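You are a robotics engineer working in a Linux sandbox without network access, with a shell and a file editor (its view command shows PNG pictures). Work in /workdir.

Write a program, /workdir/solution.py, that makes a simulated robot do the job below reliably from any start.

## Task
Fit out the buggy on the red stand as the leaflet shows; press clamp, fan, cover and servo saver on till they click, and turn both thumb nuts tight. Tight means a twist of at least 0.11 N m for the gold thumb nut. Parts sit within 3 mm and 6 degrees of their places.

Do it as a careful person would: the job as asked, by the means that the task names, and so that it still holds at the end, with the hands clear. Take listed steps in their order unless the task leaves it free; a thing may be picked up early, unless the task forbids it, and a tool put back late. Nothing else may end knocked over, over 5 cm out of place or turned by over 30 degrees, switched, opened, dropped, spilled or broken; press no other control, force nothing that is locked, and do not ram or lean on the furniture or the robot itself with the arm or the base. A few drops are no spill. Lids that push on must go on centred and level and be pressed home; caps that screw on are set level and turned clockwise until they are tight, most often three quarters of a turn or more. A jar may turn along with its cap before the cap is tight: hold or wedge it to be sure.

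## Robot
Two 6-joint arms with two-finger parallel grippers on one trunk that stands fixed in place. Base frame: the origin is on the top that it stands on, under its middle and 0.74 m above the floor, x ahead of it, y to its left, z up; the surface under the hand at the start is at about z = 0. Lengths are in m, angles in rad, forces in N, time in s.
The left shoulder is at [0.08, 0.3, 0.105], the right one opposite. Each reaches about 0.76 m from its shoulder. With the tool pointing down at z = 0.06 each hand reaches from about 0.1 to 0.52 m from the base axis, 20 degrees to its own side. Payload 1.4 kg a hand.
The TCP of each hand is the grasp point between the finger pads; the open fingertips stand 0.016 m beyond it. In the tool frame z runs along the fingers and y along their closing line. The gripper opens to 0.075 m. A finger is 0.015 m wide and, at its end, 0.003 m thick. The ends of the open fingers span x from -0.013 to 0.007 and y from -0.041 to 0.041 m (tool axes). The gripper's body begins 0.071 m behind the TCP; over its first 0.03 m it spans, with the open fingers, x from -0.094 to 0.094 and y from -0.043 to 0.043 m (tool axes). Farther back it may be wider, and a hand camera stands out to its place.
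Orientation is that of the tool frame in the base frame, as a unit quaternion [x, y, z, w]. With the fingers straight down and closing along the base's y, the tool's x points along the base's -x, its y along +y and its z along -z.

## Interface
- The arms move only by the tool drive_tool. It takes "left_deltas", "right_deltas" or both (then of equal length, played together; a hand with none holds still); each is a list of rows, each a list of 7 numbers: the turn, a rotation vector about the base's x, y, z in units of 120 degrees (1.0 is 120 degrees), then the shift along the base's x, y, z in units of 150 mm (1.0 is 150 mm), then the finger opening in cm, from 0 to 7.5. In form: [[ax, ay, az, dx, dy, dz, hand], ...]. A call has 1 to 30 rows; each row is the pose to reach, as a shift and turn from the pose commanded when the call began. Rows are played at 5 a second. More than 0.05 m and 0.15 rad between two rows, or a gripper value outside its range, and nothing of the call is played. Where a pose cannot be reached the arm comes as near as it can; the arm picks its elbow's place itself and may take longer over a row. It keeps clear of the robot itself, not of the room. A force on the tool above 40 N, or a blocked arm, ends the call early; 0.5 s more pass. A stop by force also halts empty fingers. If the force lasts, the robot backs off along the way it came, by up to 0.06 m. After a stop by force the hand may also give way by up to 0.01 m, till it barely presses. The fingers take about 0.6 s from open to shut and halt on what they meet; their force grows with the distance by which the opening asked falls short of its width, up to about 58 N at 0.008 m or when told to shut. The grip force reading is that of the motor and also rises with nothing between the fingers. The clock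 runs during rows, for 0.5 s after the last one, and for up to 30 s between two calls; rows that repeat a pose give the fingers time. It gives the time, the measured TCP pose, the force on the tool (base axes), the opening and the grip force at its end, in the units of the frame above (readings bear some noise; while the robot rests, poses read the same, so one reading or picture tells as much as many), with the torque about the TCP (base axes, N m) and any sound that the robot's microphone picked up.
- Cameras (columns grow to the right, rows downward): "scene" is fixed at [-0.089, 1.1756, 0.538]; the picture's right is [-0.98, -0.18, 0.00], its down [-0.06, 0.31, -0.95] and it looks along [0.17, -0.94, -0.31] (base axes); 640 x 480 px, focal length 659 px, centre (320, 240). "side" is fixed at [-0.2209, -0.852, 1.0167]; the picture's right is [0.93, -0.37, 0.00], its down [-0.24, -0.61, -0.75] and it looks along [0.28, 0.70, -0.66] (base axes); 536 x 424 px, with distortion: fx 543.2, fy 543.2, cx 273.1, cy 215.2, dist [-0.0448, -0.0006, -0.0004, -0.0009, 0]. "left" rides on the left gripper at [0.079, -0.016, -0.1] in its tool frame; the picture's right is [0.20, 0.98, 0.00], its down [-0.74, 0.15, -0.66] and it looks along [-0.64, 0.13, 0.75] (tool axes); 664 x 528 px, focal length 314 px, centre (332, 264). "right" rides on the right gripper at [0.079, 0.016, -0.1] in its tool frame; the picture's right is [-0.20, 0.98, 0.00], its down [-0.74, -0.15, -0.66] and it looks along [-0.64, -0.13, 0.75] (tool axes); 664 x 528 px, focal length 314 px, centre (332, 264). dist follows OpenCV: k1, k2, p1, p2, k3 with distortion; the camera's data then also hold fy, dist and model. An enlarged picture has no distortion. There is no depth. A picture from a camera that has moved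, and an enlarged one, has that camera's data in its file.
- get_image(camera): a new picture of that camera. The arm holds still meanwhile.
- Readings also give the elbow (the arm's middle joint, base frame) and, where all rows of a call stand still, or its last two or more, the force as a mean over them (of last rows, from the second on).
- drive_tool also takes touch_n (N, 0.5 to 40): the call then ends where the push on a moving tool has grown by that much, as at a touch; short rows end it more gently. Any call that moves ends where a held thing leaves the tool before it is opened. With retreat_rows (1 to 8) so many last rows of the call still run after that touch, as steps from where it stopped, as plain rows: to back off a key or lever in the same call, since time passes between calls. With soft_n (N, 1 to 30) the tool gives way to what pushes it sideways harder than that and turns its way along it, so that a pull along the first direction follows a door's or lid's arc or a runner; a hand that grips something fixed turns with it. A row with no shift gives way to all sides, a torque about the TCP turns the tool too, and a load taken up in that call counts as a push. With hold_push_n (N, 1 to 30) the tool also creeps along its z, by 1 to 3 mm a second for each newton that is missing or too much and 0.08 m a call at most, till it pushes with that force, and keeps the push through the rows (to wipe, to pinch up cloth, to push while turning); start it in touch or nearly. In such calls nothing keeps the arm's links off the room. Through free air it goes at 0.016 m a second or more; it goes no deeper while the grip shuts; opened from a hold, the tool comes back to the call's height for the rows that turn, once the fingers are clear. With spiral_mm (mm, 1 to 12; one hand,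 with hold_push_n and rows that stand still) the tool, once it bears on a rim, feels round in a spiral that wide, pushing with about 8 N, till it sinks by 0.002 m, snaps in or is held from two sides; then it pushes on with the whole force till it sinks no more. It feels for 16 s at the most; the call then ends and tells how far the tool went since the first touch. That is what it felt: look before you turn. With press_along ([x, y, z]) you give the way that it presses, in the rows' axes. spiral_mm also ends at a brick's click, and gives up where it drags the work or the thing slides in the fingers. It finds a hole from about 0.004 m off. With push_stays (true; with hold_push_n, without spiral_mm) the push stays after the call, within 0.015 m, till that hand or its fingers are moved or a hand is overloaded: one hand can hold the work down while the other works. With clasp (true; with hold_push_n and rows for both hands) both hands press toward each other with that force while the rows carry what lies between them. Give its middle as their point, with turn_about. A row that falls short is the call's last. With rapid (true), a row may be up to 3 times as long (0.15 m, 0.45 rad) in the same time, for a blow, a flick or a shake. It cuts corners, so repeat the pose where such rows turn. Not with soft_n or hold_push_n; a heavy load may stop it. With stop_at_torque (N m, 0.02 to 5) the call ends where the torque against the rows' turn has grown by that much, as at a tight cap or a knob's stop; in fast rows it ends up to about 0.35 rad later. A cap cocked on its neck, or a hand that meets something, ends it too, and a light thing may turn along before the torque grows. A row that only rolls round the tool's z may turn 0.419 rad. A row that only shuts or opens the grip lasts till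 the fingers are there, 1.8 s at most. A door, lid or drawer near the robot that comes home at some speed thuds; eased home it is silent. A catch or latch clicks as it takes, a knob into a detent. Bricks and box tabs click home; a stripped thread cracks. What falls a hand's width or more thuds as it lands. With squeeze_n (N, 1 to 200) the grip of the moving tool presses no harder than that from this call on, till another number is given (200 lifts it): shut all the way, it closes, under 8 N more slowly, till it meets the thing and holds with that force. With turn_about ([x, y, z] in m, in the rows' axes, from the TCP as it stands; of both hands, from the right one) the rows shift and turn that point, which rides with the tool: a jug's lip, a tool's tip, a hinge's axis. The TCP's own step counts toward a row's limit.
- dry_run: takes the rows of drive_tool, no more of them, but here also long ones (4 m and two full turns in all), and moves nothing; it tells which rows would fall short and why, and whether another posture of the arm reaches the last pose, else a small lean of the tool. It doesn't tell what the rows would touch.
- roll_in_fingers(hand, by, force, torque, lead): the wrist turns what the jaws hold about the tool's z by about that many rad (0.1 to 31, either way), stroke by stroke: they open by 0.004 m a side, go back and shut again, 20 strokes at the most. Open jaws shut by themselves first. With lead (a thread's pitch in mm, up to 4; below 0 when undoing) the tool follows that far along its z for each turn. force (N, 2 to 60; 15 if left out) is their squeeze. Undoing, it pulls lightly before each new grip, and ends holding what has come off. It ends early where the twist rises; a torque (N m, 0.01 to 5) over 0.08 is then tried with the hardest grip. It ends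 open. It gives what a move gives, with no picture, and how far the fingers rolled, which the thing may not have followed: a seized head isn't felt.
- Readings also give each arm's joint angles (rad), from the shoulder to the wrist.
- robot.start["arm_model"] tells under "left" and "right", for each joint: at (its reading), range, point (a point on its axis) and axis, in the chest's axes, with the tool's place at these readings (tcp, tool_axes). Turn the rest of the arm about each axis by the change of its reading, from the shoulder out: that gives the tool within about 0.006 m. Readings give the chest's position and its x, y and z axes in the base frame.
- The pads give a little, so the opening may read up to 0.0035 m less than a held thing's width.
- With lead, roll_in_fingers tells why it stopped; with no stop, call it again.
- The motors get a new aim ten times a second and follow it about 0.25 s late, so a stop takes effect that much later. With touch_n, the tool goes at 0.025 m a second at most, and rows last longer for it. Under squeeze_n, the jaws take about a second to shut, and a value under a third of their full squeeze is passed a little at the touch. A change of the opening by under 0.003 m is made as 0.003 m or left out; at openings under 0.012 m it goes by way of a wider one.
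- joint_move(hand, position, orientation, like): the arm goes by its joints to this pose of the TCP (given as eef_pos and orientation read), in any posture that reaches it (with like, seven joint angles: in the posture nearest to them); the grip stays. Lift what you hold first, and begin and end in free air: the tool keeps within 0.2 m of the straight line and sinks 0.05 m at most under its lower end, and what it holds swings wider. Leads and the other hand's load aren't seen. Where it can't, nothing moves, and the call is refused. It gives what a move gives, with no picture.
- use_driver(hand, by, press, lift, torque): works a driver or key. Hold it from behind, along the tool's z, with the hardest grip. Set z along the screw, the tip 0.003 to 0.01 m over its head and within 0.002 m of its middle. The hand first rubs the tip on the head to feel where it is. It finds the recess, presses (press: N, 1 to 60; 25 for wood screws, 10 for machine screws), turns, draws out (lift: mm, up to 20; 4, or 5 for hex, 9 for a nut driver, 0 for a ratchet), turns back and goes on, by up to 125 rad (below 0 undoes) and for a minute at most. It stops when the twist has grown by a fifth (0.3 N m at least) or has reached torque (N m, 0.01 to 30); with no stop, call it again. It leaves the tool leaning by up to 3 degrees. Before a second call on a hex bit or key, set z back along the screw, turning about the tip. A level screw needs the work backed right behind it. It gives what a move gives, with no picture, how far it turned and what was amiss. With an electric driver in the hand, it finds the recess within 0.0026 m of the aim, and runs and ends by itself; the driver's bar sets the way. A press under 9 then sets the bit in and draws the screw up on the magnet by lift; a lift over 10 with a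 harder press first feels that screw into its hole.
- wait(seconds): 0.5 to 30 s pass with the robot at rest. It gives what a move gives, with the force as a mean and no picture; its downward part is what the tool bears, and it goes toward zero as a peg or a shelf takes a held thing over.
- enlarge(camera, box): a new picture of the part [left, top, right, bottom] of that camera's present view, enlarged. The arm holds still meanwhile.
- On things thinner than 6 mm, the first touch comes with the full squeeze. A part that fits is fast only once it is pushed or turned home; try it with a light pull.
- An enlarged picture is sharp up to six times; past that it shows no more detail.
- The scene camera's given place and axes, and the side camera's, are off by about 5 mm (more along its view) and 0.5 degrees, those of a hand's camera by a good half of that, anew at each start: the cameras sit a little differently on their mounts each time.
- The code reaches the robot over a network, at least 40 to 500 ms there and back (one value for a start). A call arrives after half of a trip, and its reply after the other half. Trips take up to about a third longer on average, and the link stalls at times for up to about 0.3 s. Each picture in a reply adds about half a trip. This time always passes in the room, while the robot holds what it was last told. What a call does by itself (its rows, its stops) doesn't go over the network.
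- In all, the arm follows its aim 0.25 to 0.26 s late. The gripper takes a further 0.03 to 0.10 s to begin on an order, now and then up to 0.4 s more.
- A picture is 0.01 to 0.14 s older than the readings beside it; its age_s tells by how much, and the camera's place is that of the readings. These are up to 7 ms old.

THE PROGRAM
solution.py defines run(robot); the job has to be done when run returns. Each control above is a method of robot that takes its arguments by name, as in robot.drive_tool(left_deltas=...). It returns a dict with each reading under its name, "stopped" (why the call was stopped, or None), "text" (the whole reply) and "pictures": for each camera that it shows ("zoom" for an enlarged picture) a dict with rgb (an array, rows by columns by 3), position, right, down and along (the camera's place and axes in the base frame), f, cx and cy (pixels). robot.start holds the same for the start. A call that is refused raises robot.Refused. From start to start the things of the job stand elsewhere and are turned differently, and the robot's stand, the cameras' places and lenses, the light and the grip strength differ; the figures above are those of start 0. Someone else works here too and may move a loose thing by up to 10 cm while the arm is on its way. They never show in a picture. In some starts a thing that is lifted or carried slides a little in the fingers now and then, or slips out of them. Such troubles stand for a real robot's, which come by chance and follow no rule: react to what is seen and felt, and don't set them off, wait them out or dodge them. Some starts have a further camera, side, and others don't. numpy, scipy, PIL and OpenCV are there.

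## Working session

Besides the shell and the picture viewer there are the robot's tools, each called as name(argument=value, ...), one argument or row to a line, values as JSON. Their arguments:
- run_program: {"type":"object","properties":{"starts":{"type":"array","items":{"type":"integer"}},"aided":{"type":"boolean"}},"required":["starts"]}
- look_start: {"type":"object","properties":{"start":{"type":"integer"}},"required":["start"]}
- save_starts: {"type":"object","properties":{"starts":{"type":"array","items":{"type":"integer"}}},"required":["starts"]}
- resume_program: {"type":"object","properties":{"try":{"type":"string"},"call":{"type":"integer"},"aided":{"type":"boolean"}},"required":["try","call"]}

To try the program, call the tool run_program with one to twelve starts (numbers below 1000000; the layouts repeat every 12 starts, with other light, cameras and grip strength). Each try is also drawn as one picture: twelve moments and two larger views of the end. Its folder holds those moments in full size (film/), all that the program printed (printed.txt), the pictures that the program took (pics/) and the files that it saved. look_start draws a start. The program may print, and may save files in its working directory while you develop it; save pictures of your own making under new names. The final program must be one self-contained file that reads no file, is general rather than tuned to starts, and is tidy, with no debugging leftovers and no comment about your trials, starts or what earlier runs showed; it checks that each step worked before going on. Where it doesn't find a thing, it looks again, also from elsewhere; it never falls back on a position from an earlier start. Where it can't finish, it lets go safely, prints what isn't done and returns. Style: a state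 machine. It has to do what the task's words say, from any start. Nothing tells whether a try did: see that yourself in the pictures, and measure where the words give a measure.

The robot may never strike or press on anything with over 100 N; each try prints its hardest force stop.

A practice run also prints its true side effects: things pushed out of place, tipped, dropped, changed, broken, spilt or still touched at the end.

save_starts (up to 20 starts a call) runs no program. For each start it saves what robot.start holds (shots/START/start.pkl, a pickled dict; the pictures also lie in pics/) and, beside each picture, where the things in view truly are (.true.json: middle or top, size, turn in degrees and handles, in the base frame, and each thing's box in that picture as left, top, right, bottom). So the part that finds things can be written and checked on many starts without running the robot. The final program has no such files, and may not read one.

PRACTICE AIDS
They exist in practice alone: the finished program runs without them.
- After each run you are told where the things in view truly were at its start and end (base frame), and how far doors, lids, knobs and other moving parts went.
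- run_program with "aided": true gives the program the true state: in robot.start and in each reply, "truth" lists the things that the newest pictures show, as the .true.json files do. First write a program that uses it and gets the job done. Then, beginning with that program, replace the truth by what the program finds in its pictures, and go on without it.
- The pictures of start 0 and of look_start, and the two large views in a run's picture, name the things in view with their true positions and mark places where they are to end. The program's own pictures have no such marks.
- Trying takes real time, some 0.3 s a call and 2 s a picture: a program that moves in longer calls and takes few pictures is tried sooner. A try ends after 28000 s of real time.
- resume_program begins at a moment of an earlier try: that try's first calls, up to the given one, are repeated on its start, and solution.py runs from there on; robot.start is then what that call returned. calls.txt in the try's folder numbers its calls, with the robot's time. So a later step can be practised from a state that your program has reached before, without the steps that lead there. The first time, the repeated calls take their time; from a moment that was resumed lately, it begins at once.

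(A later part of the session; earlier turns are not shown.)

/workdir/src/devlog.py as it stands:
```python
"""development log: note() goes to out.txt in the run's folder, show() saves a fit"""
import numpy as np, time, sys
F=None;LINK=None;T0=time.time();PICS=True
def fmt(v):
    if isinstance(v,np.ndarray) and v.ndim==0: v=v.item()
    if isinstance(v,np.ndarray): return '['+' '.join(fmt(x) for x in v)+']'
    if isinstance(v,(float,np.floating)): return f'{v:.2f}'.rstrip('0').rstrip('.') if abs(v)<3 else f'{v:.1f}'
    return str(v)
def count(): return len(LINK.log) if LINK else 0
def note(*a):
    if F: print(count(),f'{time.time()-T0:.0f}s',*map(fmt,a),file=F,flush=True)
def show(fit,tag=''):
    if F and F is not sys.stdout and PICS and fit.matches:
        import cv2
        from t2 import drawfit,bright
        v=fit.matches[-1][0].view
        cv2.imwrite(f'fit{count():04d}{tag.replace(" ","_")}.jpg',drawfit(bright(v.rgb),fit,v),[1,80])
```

```bash
cd /workdir && cat src/s3_models.py; cat dev/r.py; cat dev/ed.py
```

```text
from s2_shapes import *  # DEV

# ----------------------------------------------------------------------------------------------------------------------
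# The buggy on its stand, in the buggy's frame: the origin lies on the table midway between the axles, y points to the
# nose and z up
# ----------------------------------------------------------------------------------------------------------------------
DECK = 43.0


def buggy_shape():
    deck = [
        *tray('black', -36, 0, 48.2, 136.2, (DECK, 50), 2), *tray('black', 32, -17, 35.2, 35.2, (DECK, 47.5), 2),
        *tray('black', 32, 31, 37.2, 25.2, (DECK, 47.5), 2), *tray('black', 32, 76, 41.2, 21.2, (DECK, 51.6), 2),
        block('blue', (6.2, 53.6), (-85.8, -50.2), (DECK, 44.5)), block('blue', (-0.9, 0.7), (-79.7, -56.3), (DECK, 53.5)),
        block('black', (63.5, 65.8), (-43.5, 87.6), (DECK, 48)), block('black', (-65.9, -63.5), 175.2, (DECK, 48)),
    ]
    for s in (-1, 1):
        deck += [
            disc('blue', 2, 8.2, DECK, 66.5, (-36, 80 * s), 16), disc('white', 2, 5, 66.5, 78, (-36, 80 * s), 16),
            block('blue', (16.3, 43.8), (-68 + 18.6 * s, -68 + 21.8 * s), (DECK, 59.4)),
            block('blue', (55.6, 58.2), (-68 + 8.4 * s, -68 + 20.6 * s), (DECK, 69.4)),
            block('blue', (32 + 22.8 * s, 32 + 27.7 * s), (70.3, 81.7), (DECK, 67.6)),
        ]
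    body = [
        prism('plate', [(a * x, b * y) for x, y in ((65.8, 89.7), (40, 98)) for a in (-1, 1) for b in (-1, 1)], 2, 40, DECK),
        *mirrored([prism('plate', [(a * x, y) for x, y in ((40, 98), (32.2, 118), (20, 149.6)) for a in (-1, 1)], 2, 40, DECK)], 1),
        block('stand', 139.6, 175, (32, 40)), *mirrored([block('stand', (66, 71), 90, (40, 48.1))]),
        block('black', 41, (113.8, 149), (DECK, 70.2)), block('black', 43.4, (-113.4, -147), (DECK, 76)),
        block('black', 24.8, (-113.4, -95), (DECK, 78.7)), block('black', 71, (147, 167.4), (40.5, 50.5)),
        disc('white', 0, 55.3, 66, 70.3, (-101, 62.5)),
    ]
    side = [disc('black', 0, 70.4, 74.4, 99, (y, 62)) for y in (-130, 130)] + [disc('black', 2, 6, DECK, 61.6, (22, 104), 12)]
    side += [prism('blue', [(0, z), (16.7, z), (37.9, 106.2), (35.3, 111.6), (0, 101.1)], 1, y, y + 3)
             for y, z in ((131.7, 70.2), (-125.4, 76))]
    side += mirrored([prism('black', [(20, 113.2), (20, 146.8), (64.5, 140), (64.5, 120)], 2, DECK, 47.5),
                      block('black', (64.5, 74), (123.8, 136.2), (DECK, 72.5))], 1)
    rods = [rod('any', (36, y, 106), (55, y, 50), 17) for y in (141, -134)] + [rod('any', (22, 104, 55), (72, 118, 55), 3)]
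    rods += [rod('any', (20, y, z), (72, y, z), 4) for y in (130, -130) for z in (58, 70)]
    rods = mirrored(rods) + [rod('any', (13, -101, 63), (66, -101, 63), 4), rod('any', (-22, 104, 55), (22, 104, 55), 4)]
    foot = [block('any', 112, 140, (0, 6)), disc('any', 2, 54, 6, 32, sides=16)]
    return Shape(deck + body + mirrored(side), rods + foot)


BUGGY = buggy_shape()


# ----------------------------------------------------------------------------------------------------------------------
# The kit. A part's frame has the buggy's axes once the part is seated, and its origin in the underside.
# ----------------------------------------------------------------------------------------------------------------------
class Kind:
    """A sort of part.

    seats: where its origin belongs. base: the kind that it sits on. turns: how often it looks the same in a full turn.
    grips: for each way to pinch it, the heading of the closing line, the width and the spots where the fingertips may end.
    pinches: more such ways, which serve only to move it about on the table.
    entry: how far above its seat it comes level with anything that may stop it.
    rim: how far above its seat it rests where it has missed its tray, stud or cradle.
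    corner: the corner of its underside, where it goes into a tray; negative where it goes over one.
    button: where it is pressed till it clicks. rests: how it may lie on the table. weight: in N.
    drop: how far above its seat it is let go, where the fingers have no room further down.
    """

    def __init__(self, name, shape, seats, grips, rim, entry=None, turns=1, corner=None, button=None, base=None,
                 rests=(np.eye(4),), weight=0.2, drop=0, pinches=()):
        self.name, self.shape, self.turns, self.base, self.weight = name, shape, turns, base, weight
        self.seats, self.rests = [pose(p=np.array(seat) * MM) for seat in seats], np.array(rests)
        self.grips, self.pinches = [[(heading * DEG, width * MM, np.array(places) * MM) for heading, width, places in ways]
                                    for ways in (grips, pinches)]
        self.rim, self.entry, self.drop = rim * MM, (entry or rim) * MM, drop * MM
        self.button, self.corner = [None if v is None else np.array(v) * MM for v in (button, corner)]
        self.alike = flat(0, 0, 0, np.arange(turns) * 2 * np.pi / turns)


def spots(xs, ys, zs):
    return list(itertools.product(xs, ys, zs))


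def motor_kind():
    axis = (0, 18)
    solids = [disc('silver', 0, 36, -23.4, 25, axis), disc('black', 0, 33.7, -26.4, -23.4, axis),
              disc('silver', 0, 11.5, 25, 28.5, axis, 16), disc('gold', 0, 12, 31.2, 36.8, axis, 16)]
    shape = Shape(solids, [disc('any', 0, 3, 28.5, 31.2, axis, 8)])
    return Kind('motor', shape, [(29, -68, 44.5)], [(90, 36, spots((0, -10, 10, -19, 20), [0], [13]))], 9, 23,
                weight=1.6, drop=2.5)


def clamp_kind():
    angles = np.linspace(0, np.pi / 2, 6)
    half = [prism('red', [(r * np.cos(a), 3 + r * np.sin(a)) for r in (18.4, 21.9) for a in pair], 0, -12.9, 12.9)
            for pair in zip(angles, angles[1:])] + [block('red', 25.8, (18.4, 21.9), (0, 3))]
    fins = [block('red', 25.8, (y - 0.8, y + 0.8), (4 + np.sqrt(18.4 ** 2 - y ** 2), 33.7)) for y in range(-15, 16, 5)]
    grips = [(0, 25.8, spots([0], [0], [25])), (90, 43.8, spots((0, -5, 5), [0], (3.5, 6.5)))]
    rests = [np.eye(4)] + [pose(rot(1, -s * np.pi / 2), (0.017 * s, 0, 0.0129)) for s in (1, -1)]
    return Kind('clamp', Shape(mirrored(half, 1) + fins), [(30, -68, 59.5)], grips, 3, 21, 2, button=(0, 0, 33.7),
                rests=rests)


def controller_kind():
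    grooves = [block('groove', 29, (k * 3.66 - 1.21, k * 3.66 + 1.21), (19, 19.7)) for k in range(-3, 4)]
    solids = [rounded('black', 34, 34, (0, 11.8), 0.6), block('orange', 34, 34, (11.8, 19.65)), *grooves,
              *tray('orange', 0, 0, 29, 29, (19.65, 22.85), 1.8)]
    grips = [(0, 34, spots([0], (0, -11, 11), (9, 5))), (90, 34, spots((0, -11, 11), [0], (9, 5)))]
    return Kind('speed controller', Shape(solids), [(32, -17, DECK)], grips, 4, turns=2, corner=(17, 17), weight=0.5)


def fan_kind():
    shape = Shape([rounded('black', 28, 28, (0, 11.1), 1), disc('white', 2, 9.2, 10.8, 11.15, sides=20)])
    grips = [(0, 28, spots([0], (0, -9, 9), [5]))]
    return Kind('fan', shape, [(32, -17, DECK + 19.7)], grips, 3.2, turns=4, corner=(14, 14), button=(0, 0, 11),
                base='speed controller')


def receiver_kind():
    shape = Shape([rounded('purple', 36, 24, (0, 16), 0.9), block('white', (-16.1, 5), 20.2, (15.5, 16.1)),
                   block('black', (7.5, 15.5), 19, (15.5, 16.1))])
    grips = [(0, 36, spots([0], (0, -7, 7), (7, 5))), (90, 24, spots((0, -12, 12), [0], (7, 5)))]
    return Kind('receiver', shape, [(32, 31, DECK)], grips, 4, corner=(18, 12))


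def cover_kind():
    grips = [(0, 45.6, spots([0], (0, -11, 11), [7])), (90, 33.6, spots((0, -16, 16), [0], [7]))]
    shape = Shape([rounded('clear', 45.4, 33.4, (0, 19), 1.2)])
    return Kind('cover', shape, [(32, 31, DECK)], grips, 7.5, 16, 2, (-21, -15), (0, 0, 19))


def servo_kind():
    solids = [rounded('black', 39.9, 19.8, (0, 34.1), 1.1), block('band', 40, 19.9, (9.5, 21.2)),
              block('black', 54, 17.8, (26.5, 28.1)), block('white', (0, 18.2), 16.3, (34, 34.2)),
              disc('black', 2, 13.2, 34.1, 37.8, (-10.1, 0), 20), disc('gold', 2, 5.7, 37.8, 41, (-10.1, 0), 16)]
    grips = [(90, 20, spots((0, -11, 11), [0], (18, 12)))]
    return Kind('servo', Shape(solids), [(32, 76, DECK)], grips, 8.6, 25, corner=(20, 10), weight=0.5,
                pinches=[(90, 20, spots((-18, 18), [0], (18, 27))), (0, 54, spots([0], (0, -6, 6), [23]))])


def saver_kind():
    arm = prism('white', [(-5.2, 0), (5.2, 0), (3.1, 23.9), (-3.1, 23.9)], 2, 7.9, 11)
    shape = Shape([disc('white', 2, 15, 0, 11, sides=24), arm], [disc('any', 2, 5, 11, 17, (0, 20.5), 10)])
    grips = [(heading, 15, spots([0], [0], (3, 5))) for heading in (0, -20, 20)]
    pinches = [(heading, 15, spots([0], [0], [4])) for heading in (-38, 38)] + [(0, 7.5, spots([0], [17], [5]))]
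    pinches += [(90, 31.4, spots([0], [8.2], [4]))]
    return Kind('servo saver', shape, [(22, 76, DECK + 38)], grips, 3.5, button=(0, 0, 11), base='servo', pinches=pinches)


def pack_kind():
    section = [(s * (11.7 + 12 * np.cos(a)), 12 + 12 * np.sin(a)) for a in np.linspace(-1, 1, 9) * np.pi / 2 for s in (1, -1)]
    shape = Shape([prism('black', section, 1, -66.3, 66.3), block('label', 31, (-47.3, 36.3), (23.5, 24.1)),
                   block('white', 24.9, (-1.5, 33.8), (23.5, 24.15))])
    grips = [(0, 47, spots([0], (0, -12, 12, -24, 24), [9]))]
    return Kind('pack', shape, [(-36, 0, DECK)], grips, 7, corner=(23.5, 67.5), weight=3,
                pinches=[(0, 47, spots([0], (-36, 36, -47, 47, -58, 58), [9]))])


def strap_kind():
    shape = Shape([block('blue', 20, 178, (0, 2.4)), block('blue', 11.4, 43.3, (2.4, 13.1))],
                  [block('blue', 2.5, 126, (2.4, 4))] + [disc('any', 2, 8, 0, 2.45, (0, y), 12) for y in (-80, 80)])
    return Kind('strap', shape, [(-36, 0, 67)], [(0, 11.5, spots([0], (0, -13, 13), (5, 7.5)))], 11, turns=2)


def nut_kind():
    rough = [disc('any', 2, 6, 11.6, 12.05, sides=12), disc('any', 2, 12, 0, 1.8, sides=12)]
    shape = Shape([disc('gold', 2, 20, 1.8, 12, sides=24)], rough)
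    return Kind('thumb nut', shape, [(-36, -80, 70), (-36, 80, 70)], [(0, 20, spots([0], [0], (4, 6)))], 8, turns=24, drop=4.5)


MOTOR, CLAMP, CONTROLLER, FAN, RECEIVER, COVER, SERVO, SAVER, PACK, STRAP, NUT = KIT = (
    motor_kind(), clamp_kind(), controller_kind(), fan_kind(), receiver_kind(), cover_kind(), servo_kind(), saver_kind(),
    pack_kind(), strap_kind(), nut_kind())

# ----------------------------------------------------------------------------------------------------------------------
# The robot's own shape
# ----------------------------------------------------------------------------------------------------------------------
MAST = Shape([], [disc('any', 2, 104, 0, 40), disc('any', 2, 76, 40, 75), rod('any', (0, 0, 50), (-172, 0, 555), 44)])
ARM_FOOT = Shape([], [block('any', 74, 202, (0, 4)), disc('any', 2, 76, 0, 130)])
KEEP_OUT = [(Shape([], [block('any', 96, 222, (0, 59)), ball('any', 136, (0, 0, 98))]), flat(*arm_base(hand)[:2]))
            for hand in HANDS]
KEEP_OUT.append((Shape([], [disc('any', 2, 120, 0, 48), disc('any', 2, 92, 48, 83), rod('any', (0, 0, 50), (-172, 0, 555), 60)]),
                 np.eye(4)))
FINGERTIP = 0.016
FINGER_SECTIONS = ((16, -5, 6, 0, 3.1), (-10.6, -29.9, 6.3, 1.3, 7.7), (-53.4, -64.8, 6.8, 3.3, 25.2), (-60, -90, 6.9, 3.6, 25.2))


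def finger_solids(gap):
    """One finger in the tool's frame; each section gives z, the span in x and the span outward from the closing plane."""
    rings = [[(x, gap / 2 + y, z) for x in (back, front) for y in (inner, outer)]
             for z, back, front, inner, outer in FINGER_SECTIONS]
    return [('hand', np.array(a + b)) for a, b in zip(rings, rings[1:])]


@functools.lru_cache(maxsize=40)
def hand_shape(gap):
    """The gripper as its camera sees it, with the fingers `gap` mm apart."""
    body = [block('any', (-94, 9), gap + 50, (-71, -60.1)), block('any', (-94, 9), 90, (-95, -71))]
    return Shape(mirrored(finger_solids(gap), 1), body)


def beads(start, end, radius):
    """Spheres (x, y, z, radius) along a line, from mm to m."""
    count = int(norm(np.subtract(end, start)) / radius) + 2
    return np.c_[np.linspace(start, end, count), np.full(count, radius)] * MM


def finger_points():
    finger = Shape(finger_solids(0) + [block('hand', (-94, 9), (0, 25), (-71, -60))])
    fine, coarse = finger.surface(3 * MM)[0], finger.surface(9 * MM)[0]
    points = np.vstack([fine[fine[:, 2] > -0.004], coarse[coarse[:, 2] <= -0.004], finger.corners])
    return points[np.unique(np.rint(points / (2 * MM)), axis=0, return_index=True)[1]]


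FINGER_POINTS = finger_points()
FINGER_EDGES = np.vstack([np.linspace(*np.split(corners, 2), 3).reshape(-1, 3) for _, corners in finger_solids(0)]) * MM
LINK_SPHERES = (
    (1, beads((0, 0, 40), (0, 0, 264), 38)),
    (2, np.vstack([beads((0, 0, 0), (-55, 0, 30), 46), beads((-60, 0, 60), (-60, 0, 245), 37)])),
    (3, np.vstack([beads((0, 0, 0), (0, 0, 74), 42), beads((-40, 0, 74), (-62, 0, 74), 42)])),
    (5, beads((0, 0, 20), (0, 0, 62), 32)),
)


@functools.cache
def palm_spheres(hand):
    rows = [beads((-82, y, -84), (-3, y, -84), 15) for y in (-32, -11, 11, 32)]
    y = -16 * SIDE[hand]
    return np.vstack(rows + [beads((-15, y, -124), (66, y, -116), 11), beads((82, y, -106), (86, y, -108), 19)])
"""experiment runner: logging link, checkpoints, aided survey"""
import zlib,sys,os,pickle,time,copyreg,glob,traceback
sys.path[:0]=['/workdir/src','/workdir/dev']
import devlog
from s10_finder import *
from devtruth import *
from f1 import BB
from x import true_parts
np.set_printoptions(precision=4,suppress=True,linewidth=170)
def kind_named(n): return next(k for k in KIT if k.name==n)
copyreg.pickle(Kind,lambda k:(kind_named,(k.name,)))
def rebuild(c,d):
    o=c.__new__(c);o.__dict__.update(d);return o
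copyreg.pickle(Table,lambda t:(rebuild,(Table,{k:v for k,v in vars(t).items() if k!='clutter'})))
def unzipped(d):
    d=dict(d);d['colours']=np.frombuffer(zlib.decompress(d['colours']),np.int32).reshape(d['size'][::-1]);return rebuild(Record,d)
copyreg.pickle(Record,lambda r:(unzipped,({**vars(r),'colours':zlib.compress(r.colours.tobytes(),1)},)))
copyreg.pickle(type(BUGGY),lambda x:(the_buggy,()))
def the_buggy(): return BUGGY
def start_no(): return int(os.getcwd().split('start')[-1])
def nolink(): return None
class LogLink(Link):
    limit=1500
    def __init__(s,robot,n=0):
        super().__init__(robot);s.start=start_no();s.log=[None]*n;s.seen={};s.truth=None;s.chassis=BB(start_no());s.take(robot.start)
        devlog.LINK=s;devlog.F=open('out.txt','w');devlog.T0=time.time()
    def __reduce__(s): return nolink,()
    def take(s,r):
        if r.get('truth'):
            s.truth=r['truth']
            for t in s.truth:
                if kind_of(t): s.seen[t['name'],tuple(t['centre']) if 'gold' in t['name'] else 0]=t
                if t['name']=='buggy chassis': s.chassis=flat(*t['centre'][:2],0,(t['yaw']+90)*DEG)@flat(0,-.009)
    def call(s,name,**k):
        if time.time()-devlog.T0>s.limit: raise TimeoutError('dev limit')
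        t=time.time();r=super().call(name,**k);s.take(r)
        s.log.append(dict(n=len(s.log)+1,name=name,args=k,r={a:b for a,b in r.items() if a!='pictures'},dt=time.time()-t))
        if r.get('heard') or r.get('stopped'): note('   HEARD',r.get('heard'),r.get('stopped'))
        if 'out of reach' in r['text']: note('   REACH',r['text'].split('as far as the arm can')[1].split('\n')[0])
        return r
    def save(s): pickle.dump(s.log,open('log.pkl','wb'))
def checkpoint(L,state,tag=''):
    L.call('wait',seconds=.5);pickle.dump(state,open(f'ck{len(L.log)}.pkl','wb'));note('CHECKPOINT',tag)
def restore(robot,path):
    n=int(path.split('ck')[-1]);L=LogLink(robot,n);b=pickle.load(open(glob.glob('/workdir/runs/'+path.replace('/','*/')+'.pkl')[0],'rb'))
    for a in getattr(b,'bench',b).arms.values(): a.link=L
    return L,b
def opts(b,p,where,seated=False): return [Options(b.planned_space(a,p),p.kind,where,seated) for a in b.arms.values()]
def lean(h): return round(np.degrees(np.arccos(min(1,-h.tool[2,2]))))
from s11_job import *
class Aided(Job):
    stop=None;marks=('choose','seat')
    def entering(s,state):
        n=state.__name__
        s.troubles-=n=='recover'
        if n=='give_up' or s.troubles<0 or n=='search' and s.rounds>6 or s.stop and s.stop(s,n): checkpoint(devlog.LINK,(s.__dict__,n),f'{n} {s.step}');return None
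        if n in s.marks and not getattr(s,'resumed',0): checkpoint(devlog.LINK,(s.__dict__,n),f'{n} {s.step}')
        s.resumed=0;return state
def mend(job):
    """attributes that older checkpoints lack"""
    for k,v in dict(rakings=0,wanted=[MOTOR],stuck=None,pushed=None,trouble=None).items(): job.__dict__.setdefault(k,v)
    for a in job.bench.arms.values(): a.__dict__.setdefault('failures',[])
    t=job.bench.table
    if not hasattr(t,'beyond'): t.beyond=np.zeros_like(t.bare);t.trim();t.lean_back()
def go_on(robot,path=None,stop=None,cls=Aided,step=None,limit=1500,troubles=6,profile=False):
    """runs the job from a checkpoint ('013/ck45') or from the start"""
    if path:
        n=int(path.split('ck')[-1]);L=LogLink(robot,n);D=pickle.load(open(glob.glob('/workdir/runs/'+path.replace('/','*/')+'.pkl')[0],'rb'))
        if isinstance(D,Bench): job=cls.__new__(cls);job.bench=D;job.step=job.setbacks=0;name='choose'
        else: job=cls.__new__(cls);job.__dict__.update(D[0] if isinstance(D[0],dict) else D[0].__dict__);name=D[1]
        for a in job.bench.arms.values(): a.link=L
        job.resumed=1;mend(job)
        if step is not None: job.step=step
    else: L=LogLink(robot);job=cls(L);name='locate'
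    cls.stop=staticmethod(stop) if stop else None;L.limit=limit;job.troubles=troubles;cv2.setNumThreads(1)
    if profile:
        import cProfile;pr=cProfile.Profile();pr.enable()
    try: job.run(getattr(job,name))
    except Exception: traceback.print_exc(file=devlog.F)
    finally:
        L.save();note('END cpu',time.process_time(),'step',job.step)
        if profile: pr.dump_stats('prof.bin')
    return job
def sub(f,a,b):
    f='/workdir/src/'+f if '/' not in f else f
    s=open(f).read();assert s.count(a)==1,(f,a[:60],s.count(a));open(f,'w').write(s.replace(a,b))
def cut(f,a,b,new):
    """replaces from a up to (not including) b; b=None: to the end"""
    f='/workdir/src/'+f if '/' not in f else f
    s=open(f).read();assert s.count(a)==1,(f,a[:60],s.count(a));i=s.index(a);j=len(s) if b is None else s.index(b,i+1);open(f,'w').write(s[:i]+new+s[j:])
```

```bash
cd /workdir && cat src/s7_grasps.py
```

```text
from s6_arm import *  # DEV

# ----------------------------------------------------------------------------------------------------------------------
# What is known of the bench, and the choice of grasps
# ----------------------------------------------------------------------------------------------------------------------
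TIP = np.array([0.0005, 0, FINGERTIP])
PARKED = {hand: np.array([0.9 * SIDE[hand], -0.3, 1.2, 1.3, 0, 0]) for hand in HANDS}


class Part:
    def __init__(self, kind, where):
        self.kind, self.where, self.seat = kind, where, None

    @property
    def thing(self):
        return self.kind.shape, self.where

    @property
    def middle(self):
        return apply(self.where, self.kind.shape.middle)


class Bench:
    """The arms and all things round them, in the buggy's frame."""

    def __init__(self, arms):
        self.arms, self.parts, self.buggy, self.table = arms, [], [], None
        self.random = np.random.default_rng(0)

    def fixtures(self):
        feet = [(ARM_FOOT, arm.base @ pose(p=arm_base(hand) * (1, 1, 0))) for hand, arm in self.arms.items()]
        return [*self.buggy, (MAST, self.arms['left'].base), *feet]

    def things(self, without=None):
        return self.fixtures() + [self.table.clutter] + [part.thing for part in self.parts if part is not without]

    def screens(self, camera, lens, arm=None, q=None):
        """The pixels of a picture that known things take up. A hand's camera is given with its arm and that arm's posture."""
        things = [(shape, inv(camera) @ where) for shape, where in self.fixtures() + [part.thing for part in self.parts]]
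        spheres = [arm_spheres(other.hand, other.frames(other.q), OPEN) for other in self.arms.values() if other is not arm]
        if arm:
            spheres.append(arm_spheres(arm.hand, arm.frames(q), 0)[:2])
            things.append((hand_shape(round(arm.gap / MM)), inv(arm.mount)))
        return lens.cover(things, placed(inv(camera), np.vstack(sum(spheres, []))))

    def other(self, arm):
        return next(other for other in self.arms.values() if other is not arm)

    def space(self, arm, gap=0.0):
        other = self.other(arm)
        spheres = np.vstack(arm_spheres(other.hand, other.frames(other.q), OPEN))
        load = apply(arm.held, skin(arm.load.kind)) if arm.load else None
        return Space(arm, self.things(arm.load), spheres, max(gap, arm.gap), load)

    def park(self, arm):
        if joint_span(arm.q - PARKED[arm.hand]) > 0.04:
            self.move(arm, PARKED[arm.hand])

    def travel(self, arm, q, gap=None):
        """Moves an arm to a posture, once the other one is out of the way."""
        self.park(self.other(arm))
        self.move(arm, q, gap)

    def move(self, arm, q, gap=None):
        way = self.space(arm, gap or 0.0).route(arm.q, q)
        if way is None:
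            raise Trouble(f'the {arm.hand} arm has no free way')
        arm.sag = np.zeros(6)
        arm.follow([posture for corner in way[1:-1] for posture in (corner, corner)] + [q], gap)
        if joint_span(arm.q - q) > 0.012:
            note('off after travel', (arm.q - q) * 1000)  # DEV
            arm.relax()
            arm.follow([q])

    def planned_space(self, arm, without):
        """The room that an arm will have once the other one is parked."""
        other = self.other(arm)
        spheres = np.vstack(arm_spheres(other.hand, other.frames(PARKED[other.hand]), OPEN))
        return Space(arm, self.things(without), spheres, OPEN)


@functools.cache
def skin(kind):
    """Points all over a part."""
    points = np.vstack([kind.shape.surface(6 * MM)[0], kind.shape.corners])
    return points[np.unique(np.rint(points / (4 * MM)), axis=0, return_index=True)[1]]


@functools.cache
def grasps(kind):
    """All ways to hold a kind of part, its symmetry aside: the tool's poses in its frame, the widths, the costs, and the
    further costs of seating it that way."""
    most = 138 if len(kind.rests) > 1 else 48
    tilts = np.arange(-most, most + 1, 6) * DEG
    found = []
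    for number, (heading, width, places) in enumerate(kind.grips + kind.pinches):
        firm = number < len(kind.grips)
        for (rank, place), spin in itertools.product(enumerate(places), (0, np.pi) if kind.turns == 1 else (0,)):
            r = rot(2, np.pi / 2 - heading + spin) @ DOWN @ rot(1, tilts)
            cost = 0.25 * (rank > 0) + min((norm(place[:2]) / 0.02) ** 2, 1 + norm(place[:2]) / 0.03) + (not firm)
            found += [(tool, width, cost, 0 if firm else np.inf) for tool in pose(r, place - r @ TIP)]
    if kind is MOTOR:
        rolls = [pose(p=0.018 * Z) @ pose(rot(0, angle * DEG)) @ pose(p=-0.018 * Z) for angle in (-32, -16, 16, 32)]
        found += [(roll @ tool, width, cost + 0.5, 0) for roll in rolls for tool, width, cost, _ in found[::2]]
    return tuple(map(np.array, zip(*found)))


def shortage(room, enough):
    """A cost that begins where the room is less than enough and grows as it runs out."""
    return np.where(room > 0, 6 * np.maximum(1 - room / enough, 0) ** 2, np.inf)


def lean_costs(tools):
    lean = np.arccos(np.clip(-tools[..., 2, 2], -1, 1))
    return np.where(lean < 75 * DEG, (lean / 0.5) ** 2, np.inf)


def table_costs(hand, tools):
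    """The cost of the hand's lean and of its nearness to the table."""
    palm = palm_spheres(hand)
    heights = [tools[..., 2, :3] @ points.T + tools[..., 2, 3:] for points in (palm[:, :3], finger_cloud(0.03)[::2])]
    return (lean_costs(tools) + shortage((heights[0] - palm[:, 3]).min(-1) - 0.002, 0.012)
            + shortage(heights[1].min(-1) - 0.0003, 0.002))


def failure_costs(arm, tools):
    """Poses like those in which something has gone wrong are the last to be tried again."""
    gaps = [apart(failed, tools) for failed in arm.failures]
    return sum(3 * np.exp(-(distance / 0.03) ** 2 - (angle / 0.35) ** 2) for distance, angle in gaps)


def hold_costs(space, tools, widths, seated=False):
    """How hard it is to have the hand in these poses, and by how much each finger can then open."""
    shape = tools.shape[:-2]
    tools, widths = tools.reshape(-1, 4, 4), np.broadcast_to(widths, shape).ravel()
    q, margin = space.arm.solve(tools)
    costs = shortage(margin - 0.02, 0.12) + lean_costs(tools) * (3 if seated else 1) + failure_costs(space.arm, tools)
    plays, enough = np.zeros(len(tools)), 0.002 if seated else 0.005
    for width in np.unique(widths):
        use = np.nonzero(np.isfinite(costs) & (widths == width))[0]
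        if len(use):
            space.gap = min(OPEN, width + 0.012)
            costs[use] += shortage(space.body(q[use]) - 0.002, 0.012)
            costs[use] += shortage(apply(tools[use], finger_cloud(width, FINGER_EDGES))[..., 2].min(-1) - 0.0003, 0.002)
            use = use[np.isfinite(costs[use])]
        if len(use):
            shut, narrow, wide = [space.fingers(tools[use], width + 2 * play) for play in (0, 0.003, 0.007)]
            options = [shortage(np.minimum(shut, narrow) - 0.0005, enough) + 0.7,
                       shortage(np.min([shut, narrow, wide], 0) - 0.0005, enough)]
            costs[use] += np.min(options, 0)
            plays[use] = np.where(options[0] < options[1], 0.003, 0.007)
    return costs.reshape(shape), plays.reshape(shape)


def along(offsets, spacing=0.004):
    """Points on the way from the origin through some others."""
    ends = [np.zeros(3), *offsets]
    return np.vstack([np.linspace(a, b, int(norm(b - a) / spacing) + 2)[1:] for a, b in zip(ends, ends[1:])])


def ways_out(tool, loaded):
    """Ways on which the hand may leave a pose, as offsets from it, the plainest first."""
    back = -tool[:3, 2]
    level = unit(np.cross(tool[:3, 1], Z))
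    level = level if level @ back >= 0 else -level
    for height in (0.045, 0.03, 0.07):
        yield [Z * height]
        if back[2] < 0.99:
            yield [back * height]
    for length in (0.02, 0.04, 0.06, 0.09, 0.13):
        for angle in (0, 25, -25, 50, -50, 75, -75, 110, -110, 180) if loaded else (0, 180):
            slide = rot(2, angle * DEG) @ level * length + Z * 0.003
            yield [Z * 0.003, slide, slide + Z * 0.035]


def way_out(space, tool, gap, load=None, part=None):
    """The best way between a pose and free air, and its cost. The open fingers have to pass the part."""
    space.gap, space.load = gap, None if load is None else np.c_[load, np.zeros(len(load))]
    best = np.inf, None
    for rank, offsets in enumerate(ways_out(tool, load is not None)):
        if 0.04 * rank >= best[0]:
            break
        tools = pose(tool[:3, :3], tool[:3, 3] + along(offsets))
        q, margin = space.arm.solve(tools)
        if margin.min() < 0.02:
            continue
        cost = 0.04 * rank + shortage(space.all(q[-1:])[0] - 0.006, 0.012)
        rooms = (lambda: space.fingers(tools[1:]).min(),
                 lambda: space.body(q).min() / 2,
                 lambda: distance_to(space.things, apply(tools[1:], load), 0.02).min() + 0.001 if part is None
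                 else space.fingers(tools, things=[part]).min() + 0.003)
        for room in rooms:
            if cost < best[0]:
                cost += shortage(room(), 0.005)
        if cost < best[0]:
            best = cost, offsets
    space.load = None
    return best


class Hold:
    """A grasp of a part at one place, with the opening of the fingers and the ways of the open and the loaded hand."""

    def __init__(self, space, kind, index, where, seated=False):
        self.arm, self.index, self.where, self.seated = space.arm, index, where, seated
        self.grasp, self.width, cost, _ = [values[index] for values in grasps(kind)]
        self.tool = shifted(where @ self.grasp, Z * (kind.drop + 0.0015) * seated)
        room_cost, play = hold_costs(space, self.tool, self.width, seated)
        self.gap, self.cost = min(OPEN, self.width + 2 * play), (cost + room_cost) * (1.5 if seated else 1)
        if np.isfinite(self.cost):
            cost, self.open_way = way_out(space, self.tool, self.gap, part=(kind.shape, where))
            self.cost += cost
        if np.isfinite(self.cost):
            lift = Z * (kind.entry + 0.003) * seated
            cost, way = way_out(space, shifted(self.tool, lift), self.width, apply(inv(self.grasp), skin(kind)))
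            self.cost, self.loaded_way = self.cost + cost, way and [lift + offset for offset in way]


def rough_costs(space, kind, places, seated=False):
    """The cost of each grasp (columns) at each place (rows), the ways in and out aside."""
    tools, widths, costs, seating_costs = grasps(kind)
    room_costs = hold_costs(space, shifted(places[:, None] @ tools, Z * (kind.drop + 0.0015) * seated), widths, seated)[0]
    return (room_costs + costs + seating_costs) * 1.5 if seated else room_costs + costs


def cheapest(rough, exact, tries=8):
    """Works out the choices with the least rough costs till none can be better; `exact` gives a cost and a result."""
    best = np.inf, None
    for count, index in enumerate(np.argsort(rough)[:4 * tries]):
        if rough[index] >= best[0] - 0.3 or count >= tries and best[1] is not None:
            break
        best = min(best, exact(index), key=lambda choice: choice[0])
    return best


class Options:
    """An arm's grasps of a part at one place, rated roughly; they are worked out in full on demand."""

    def __init__(self, space, kind, where, seated=False):
        self.space, self.kind, self.seated, self.holds = space, kind, seated, {}
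        self.places = where @ kind.alike
        self.table = rough_costs(space, kind, self.places, seated)
        self.costs = self.table.min(0)

    def work_out(self, index, row):
        return Hold(self.space, self.kind, index, self.places[row], self.seated)

    def hold(self, index):
        """The cost of a grasp, and the grasp."""
        def exact(row):
            hold = self.work_out(index, row)
            return hold.cost, hold

        if index not in self.holds:
            self.holds[index] = cheapest(self.table[:, index], exact, 1)
        return self.holds[index]


NUT_GAP = 0.03


def turning_arc(space, seat):
    """The longest free run of tool poses clockwise round a stud. The hand leans so that the wrist is over the stud."""
    r, space.gap = DOWN @ rot(1, -14 * DEG), NUT_GAP
    tools = seat @ flat(0, 0, 0.0055, -np.arange(96) * 7.5 * DEG) @ pose(r, -r @ TIP)
    q, margin = space.arm.solve(tools)
    free = (margin > 0.05) & (space.body(q) > 0.005) & (space.fingers(tools) > 0.002)
    runs = ndimage.label(free)[0]
    return tools[free & (runs == np.bincount(runs, free).argmax())]


# ----------------------------------------------------------------------------------------------------------------------
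# Moves: straight to the goal, or by way of a free place on the table for another grasp or the other arm
# ----------------------------------------------------------------------------------------------------------------------
STAGING_COST, WORST_HOLD = 2.0, 6.0


def openness_costs(bench, points, without):
    """How hard it is to get at things that lie at these points of the table."""
    room = distance_to(bench.things(without), points[:, None] * (1, 1, 0) + Z * [[0.012], [0.045], [0.09]]).min(1)
    room = np.minimum(room, bench.table.openness(points) + 0.02)
    reach = np.array([norm((points - apply(arm.base, arm_base(hand)))[:, :2]) for hand, arm in bench.arms.items()])
    far = (np.maximum(np.maximum(0.22 - reach, reach - 0.44), 0) / 0.05) ** 2
    return shortage(room - 0.012, 0.06) + far.min(0)


def table_grid(step):
    x, y = np.meshgrid(np.arange(-0.3, 0.3, step), np.arange(-0.36, 0.36, step))
    return np.c_[x.ravel(), y.ravel(), 0 * x.ravel()]


def free_places(bench, part, away):
    """Poses on the open table, well away from some points, in which a part may be put down, and their costs."""
    points = table_grid(0.025)
    costs = openness_costs(bench, points, part) + norm(points - part.middle)
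    costs += sum(shortage(norm((points - point)[:, :2]) - 0.12, 0.08) for point in away)
    chosen = []
    for k in np.argsort(costs)[:np.count_nonzero(costs < costs.min() + 3)]:
        if all(norm(points[k] - points[j]) > 0.04 for j in chosen):
            chosen.append(k)
    yaws = np.arange(18) * 20 * DEG
    places = flat(points[chosen, :1], points[chosen, 1:2], 0, yaws)[:, :, None] @ part.kind.rests
    costs = np.broadcast_to(costs[chosen, None, None], places.shape[:3]).ravel()
    places = places.reshape(-1, 4, 4)
    room = distance_to(bench.things(part), apply(places, skin(part.kind)[::9])).min(-1)
    return places, costs + shortage(room - 0.01, 0.02)


def reach_costs(arm, tools):
    """A quick guess at how awkward tool poses are."""
    local = inv(arm.base) @ tools
    margin = inverse(arm.hand, local)[1]
    near = norm((local[..., :3, 3] - arm_base(arm.hand))[..., :2]) - 0.12
    return shortage(margin - 0.03, 0.15) + shortage(near, 0.1) + table_costs(arm.hand, tools)


def resting(kind, where):
    """The pose on the table that lies nearest to a given one."""
    rest = kind.rests[np.argmax(kind.rests[:, 2, :3] @ where[2, :3])]
    turned = flat(0, 0, 0, yaw_of(where @ inv(rest))) @ rest
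    return shifted(turned, (apply(where, kind.shape.middle) - apply(turned, kind.shape.middle)) * (1, 1, 0))


def release_poses(kind, places, grasp):
    """A part that is turned over is let go on an edge, where it rights itself, so that the hand need not lean so far."""
    if len(kind.rests) == 1:
        return places
    tools = places @ grasp
    lean = np.arctan2(-tools[..., 2, 0], -tools[..., 2, 2])
    tipped = tools @ pose(rot(1, np.sign(lean) * np.clip(np.abs(lean) - 25 * DEG, 0, 18 * DEG))) @ inv(grasp)
    return shifted(tipped, -Z * apply(tipped, kind.shape.corners)[..., 2].min(-1, keepdims=True))


def best_holds(options, count=4):
    """Some of the cheapest grasps that also serve on the open table, for each way that the part can lie there."""
    tools, found = grasps(options.kind)[0], {}
    for rest in options.kind.rests:
        costs = options.costs + table_costs(options.space.arm.hand, release_poses(options.kind, rest, tools) @ tools)
        usable = (index for index in np.argsort(costs)[:4 * count] if np.isfinite(costs[index]) and options.hold(index)[1])
        found.update({index: options.hold(index)[1] for index in itertools.islice(usable, count)})
    return list(found.values())


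def turnovers(kind):
    """The slanting grasps with which a part can be turned over, rated with the moves that are then still to come."""
    if len(kind.rests) == 1:
        return []
    return [types.SimpleNamespace(grasp=tool, width=width, cost=10) for tool, width, cost, _ in zip(*grasps(kind))
            if cost < 0.1 and abs(tool[1, 1]) > 0.9 and np.cos(52 * DEG) < -tool[2, 2] < np.cos(38 * DEG)]


def staged_move(bench, part, firsts, goals, away=()):
    """The best move to a free place with one of some (space, hold) pairs, rated with the move that can follow it."""
    kind = part.kind
    lasts = [(goal.space, hold) for goal in goals for hold in best_holds(goal) + turnovers(kind)]
    if not firsts or not lasts:
        return np.inf, None
    places, place_costs = free_places(bench, part, away)
    releases = [release_poses(kind, places, hold.grasp)[:, None] for _, hold in firsts]
    variants = [places[:, None] @ kind.alike[::max(1, kind.turns // 4)]] * len(lasts)
    visits = list(zip(firsts + lasts, releases + variants))

    def rated(costs, among):
        drops, lifts = costs[:len(firsts)], costs[len(firsts):]
        return drops, place_costs[among] + lifts.min(0) + STAGING_COST

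    drops, after = rated(np.array([hold.cost + reach_costs(space.arm, poses @ hold.grasp).min(1)
                                   for (space, hold), poses in visits]), slice(None))
    rough = drops.min(0) + after
    short = np.argsort(rough)[:min(150, np.isfinite(rough).sum())]
    drops, after = rated(np.array([hold.cost + hold_costs(space, poses[short] @ hold.grasp, hold.width)[0].min(1)
                                   for (space, hold), poses in visits]), short)

    def exact(k):
        row = drops[:, k].argmin()
        space, first = firsts[row]
        drop = Hold(space, kind, first.index, releases[row][short[k], 0])
        return first.cost + drop.cost + after[k], (first, drop)

    return cheapest(drops.min(0) + after, exact, 4)


def direct_move(pick, goal):
    def exact(index):
        (pick_cost, first), (goal_cost, last) = pick.hold(index), goal.hold(index)
        return pick_cost + goal_cost, (first, last)

    return cheapest(pick.costs + goal.costs, exact)


def first_holds(picks):
    return [(pick.space, hold) for pick in picks for hold in best_holds(pick)]


def next_move(bench, part, picks, goals, away=()):
    """The cost of bringing a part to a goal, and the holds for taking it up and for putting it down next, if there are any."""
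    moves = [direct_move(*pair) for pair in zip(picks, goals)]
    if min(cost for cost, _ in moves) > min(p.costs.min() for p in picks) + min(g.costs.min() for g in goals) + STAGING_COST:
        moves.append(staged_move(bench, part, first_holds(picks), goals, away))
    return min(moves, key=lambda choice: choice[0])


# ----------------------------------------------------------------------------------------------------------------------
# Raking: a part that the fingers cannot get at is pushed into the open with the edge or the end of the strap
# ----------------------------------------------------------------------------------------------------------------------
RAKE_HEIGHTS, RAKE_GAP = (0.003, 0.0075), 0.006
RAKE_EDGES = [(yaw, (0.01 * np.cos(yaw), 0.089 - overlap), 0.002 / (overlap - 0.008) * 2.5)
              for yaw in (0, np.pi) for overlap in (0.04, 0.025, 0.013)] + [(-np.pi / 2, (0, 0.089), 1.5)]


def plight(bench, part, points):
    """How bad it is for a part to lie at these points: how far they are from the open table, and how open that is."""
    grid = table_grid(0.015)
    return (openness_costs(bench, grid, part) + 60 * norm(points[:, None] - grid)).min(1)


def handiness(bench, part, places):
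    """A quick guess at the cost of the best grasp of a part at each of some places."""
    tools, widths, costs, _ = grasps(part.kind)
    some = np.nonzero(costs < 1.2)[0][::3] if len(costs) < 200 else np.nonzero(costs < 0.2)[0][::2]
    places, best = places[:, None] @ part.kind.alike[::max(1, part.kind.turns // 8)], np.inf
    for arm in bench.arms.values():
        space = bench.planned_space(arm, part)
        space.outline = FINGER_POINTS[::6]
        best = np.minimum(best, [(hold_costs(space, place[:, None] @ tools[some], widths[some])[0] + costs[some]).min()
                                 for place in places])
    return best


def strokes(bench, part):
    """Poses of the strap at the start of a push, its shifts, and the costs; the best first."""
    obstacles = [thing for thing in bench.things(part) if thing[0] is not STRAP.shape]
    points, middle, rake = apply(part.where, skin(part.kind)), part.middle * (1, 1, 0), skin(STRAP)[::3]
    low = points[points[:, 2] < points[:, 2].min() + 0.012] - middle
    headings, lengths = np.arange(24) * 15 * DEG, np.array([0.025, 0.045, 0.07, 0.1, 0.135, 0.175])
    ends = middle + rot(2, headings)[:, None, :, 0] * lengths[:, None]
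    plights = plight(bench, part, np.vstack([middle, *ends]))
    squeeze, found = min(0.003, distance_to(obstacles, points, 0.02).min()) - 0.0012, []
    for heading, end_costs in zip(headings, plights[1:].reshape(24, -1)):
        way, local = rot(2, heading) @ X, low @ rot(2, heading)
        steps = np.arange(0.005, lengths[-1] + 0.011, 0.005)
        free = np.minimum.accumulate(distance_to(obstacles, points[::2] + steps[:, None, None] * way, 0.02).min(1))
        rolls = 4 * (way @ part.where[:3, 1]) ** 2 if part.kind is MOTOR else 0
        for yaw, at, way_cost in RAKE_EDGES:
            start = flat(0, 0, RAKE_HEIGHTS[0], yaw) @ flat(-at[0], -at[1])
            span = apply(start, STRAP.shape.corners)[:, 1]
            faced = local[(local[:, 1] > span.min() - 0.002) & (local[:, 1] < span.max() + 0.002)]
            rear = faced[:, 0].min()
            touch = faced[faced[:, 0] < rear + 0.004, 1]
            askew = max(touch.min(), -touch.max(), 0) / 0.015
            start = flat(*middle[:2], 0, heading) @ shifted(start, X * (rear - RAKE_GAP))
            swept = apply(start, rake) + np.r_[0, steps][::2, None, None] * way
            rises = np.subtract(RAKE_HEIGHTS, RAKE_HEIGHTS[0])
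            rooms = np.minimum.accumulate([distance_to(obstacles, swept + Z * rise, 0.02).min(1) for rise in rises], 1)
            room_costs = shortage(rooms - 0.001, 0.007) + rises[:, None] * 200
            for length, end_cost in zip(lengths, end_costs):
                k = int(length / 0.005)
                level = room_costs[:, k // 2 + 1].argmin()
                cost = (0.7 * end_cost + rolls + (way_cost + askew ** 2) * (0.5 + 10 * length) + 3 * length
                        + room_costs[level, k // 2 + 1] + 0.3 * shortage(free[k] + 0.002, 0.008))
                if end_cost < plights[0] + 1 and free[k] > squeeze and np.isfinite(cost):
                    found.append((shifted(start, Z * rises[level]), way * length, cost, end_cost < plights[0] - 0.7))
    shifts = list({tuple(shift) for _, shift, *_ in found})
    after = dict(zip(shifts, handiness(bench, part, pose(p=shifts) @ part.where))) if found else {}
    found = [(start, shift + unit(shift) * RAKE_GAP, cost + min(after[tuple(shift)], 12))
             for start, shift, cost, gains in found if gains or after[tuple(shift)] < WORST_HOLD]
    return sorted(found, key=lambda stroke: stroke[2])


class Sweep:
    """A grasp of the strap for one stroke, with the loaded hand's way to its start."""

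    def __init__(self, space, index, where, shift, cost, pushed):
        self.arm, self.index, self.where, self.shift, self.pushed = space.arm, index, where, shift, pushed
        self.grasp, self.width = grasps(STRAP)[0][index], grasps(STRAP)[1][index]
        self.tool, things = where @ self.grasp, space.things
        space.things = things + [pushed.thing]
        way_cost, self.loaded_way = way_out(space, self.tool, self.width, apply(inv(self.grasp), skin(STRAP)))
        self.cost, space.things = cost + way_cost, things


class Sweeps(Options):
    """An arm's grasps of the strap for pushing a part."""

    def __init__(self, space, pushed, choices):
        space.things, space.gap = [thing for thing in space.things if thing[1] is not pushed.where], 0.012
        self.space, self.kind, self.pushed, self.holds = space, STRAP, pushed, {}
        self.choices = [(start @ variant, shift, cost) for start, shift, cost in choices for variant in STRAP.alike]
        starts, shifts, costs = map(np.array, zip(*self.choices))
        tools, _, grasp_costs, _ = grasps(STRAP)
        usable = (apply(tools, TIP)[:, 2] < 0.006) & (np.rint(np.arccos(np.clip(-tools[:, 2, 2], -1, 1)) / (6 * DEG)) % 2 == 0)
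        self.table = costs[:, None] + np.where(usable, 0.3 * (grasp_costs + lean_costs(tools)), np.inf)
        worst = np.zeros_like(self.table)
        for share in (0, 1, 0.5, 0.25, 0.75):
            for cells in np.array_split(np.argwhere(np.isfinite(self.table + worst)), 10):
                row, column = cells.T
                poses = shifted(starts[row], share * shifts[row]) @ tools[column]
                worst[row, column] = np.maximum(worst[row, column], self.hardships(poses) if len(row) else 0)
        self.table += worst
        self.costs = self.table.min(0)

    def hardships(self, tools):
        q, margin = self.space.arm.solve(tools)
        costs, fingers = shortage(margin - 0.03, 0.12) + failure_costs(self.space.arm, tools), finger_cloud(0.012, FINGER_POINTS[::6])
        for room in (lambda use: distance_to(self.space.things + [self.pushed.thing], apply(tools[use], fingers), 0.02).min(-1),
                     lambda use: self.space.body(q[use])):
            use = np.isfinite(costs)
            if use.any():
                costs[use] += shortage(room(use) - 0.003, 0.01)
        return costs

    def work_out(self, index, row):
        return Sweep(self.space, index, *self.choices[row][:2], self.table[row, index], self.pushed)


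def rake_move(bench, part, strap, picks):
    """The cost of pushing a part, and the holds for the next move with the strap on the way to that, if there are any."""
    choices = strokes(bench, part)
    for some in filter(None, (choices[:60], choices[60:200], choices[200:])):
        sweeps = [Sweeps(bench.planned_space(pick.space.arm, strap), part, some) for pick in picks]
        cost, move = next_move(bench, strap, picks, sweeps, [part.middle])
        if move:
            return cost, move
    return np.inf, None
```

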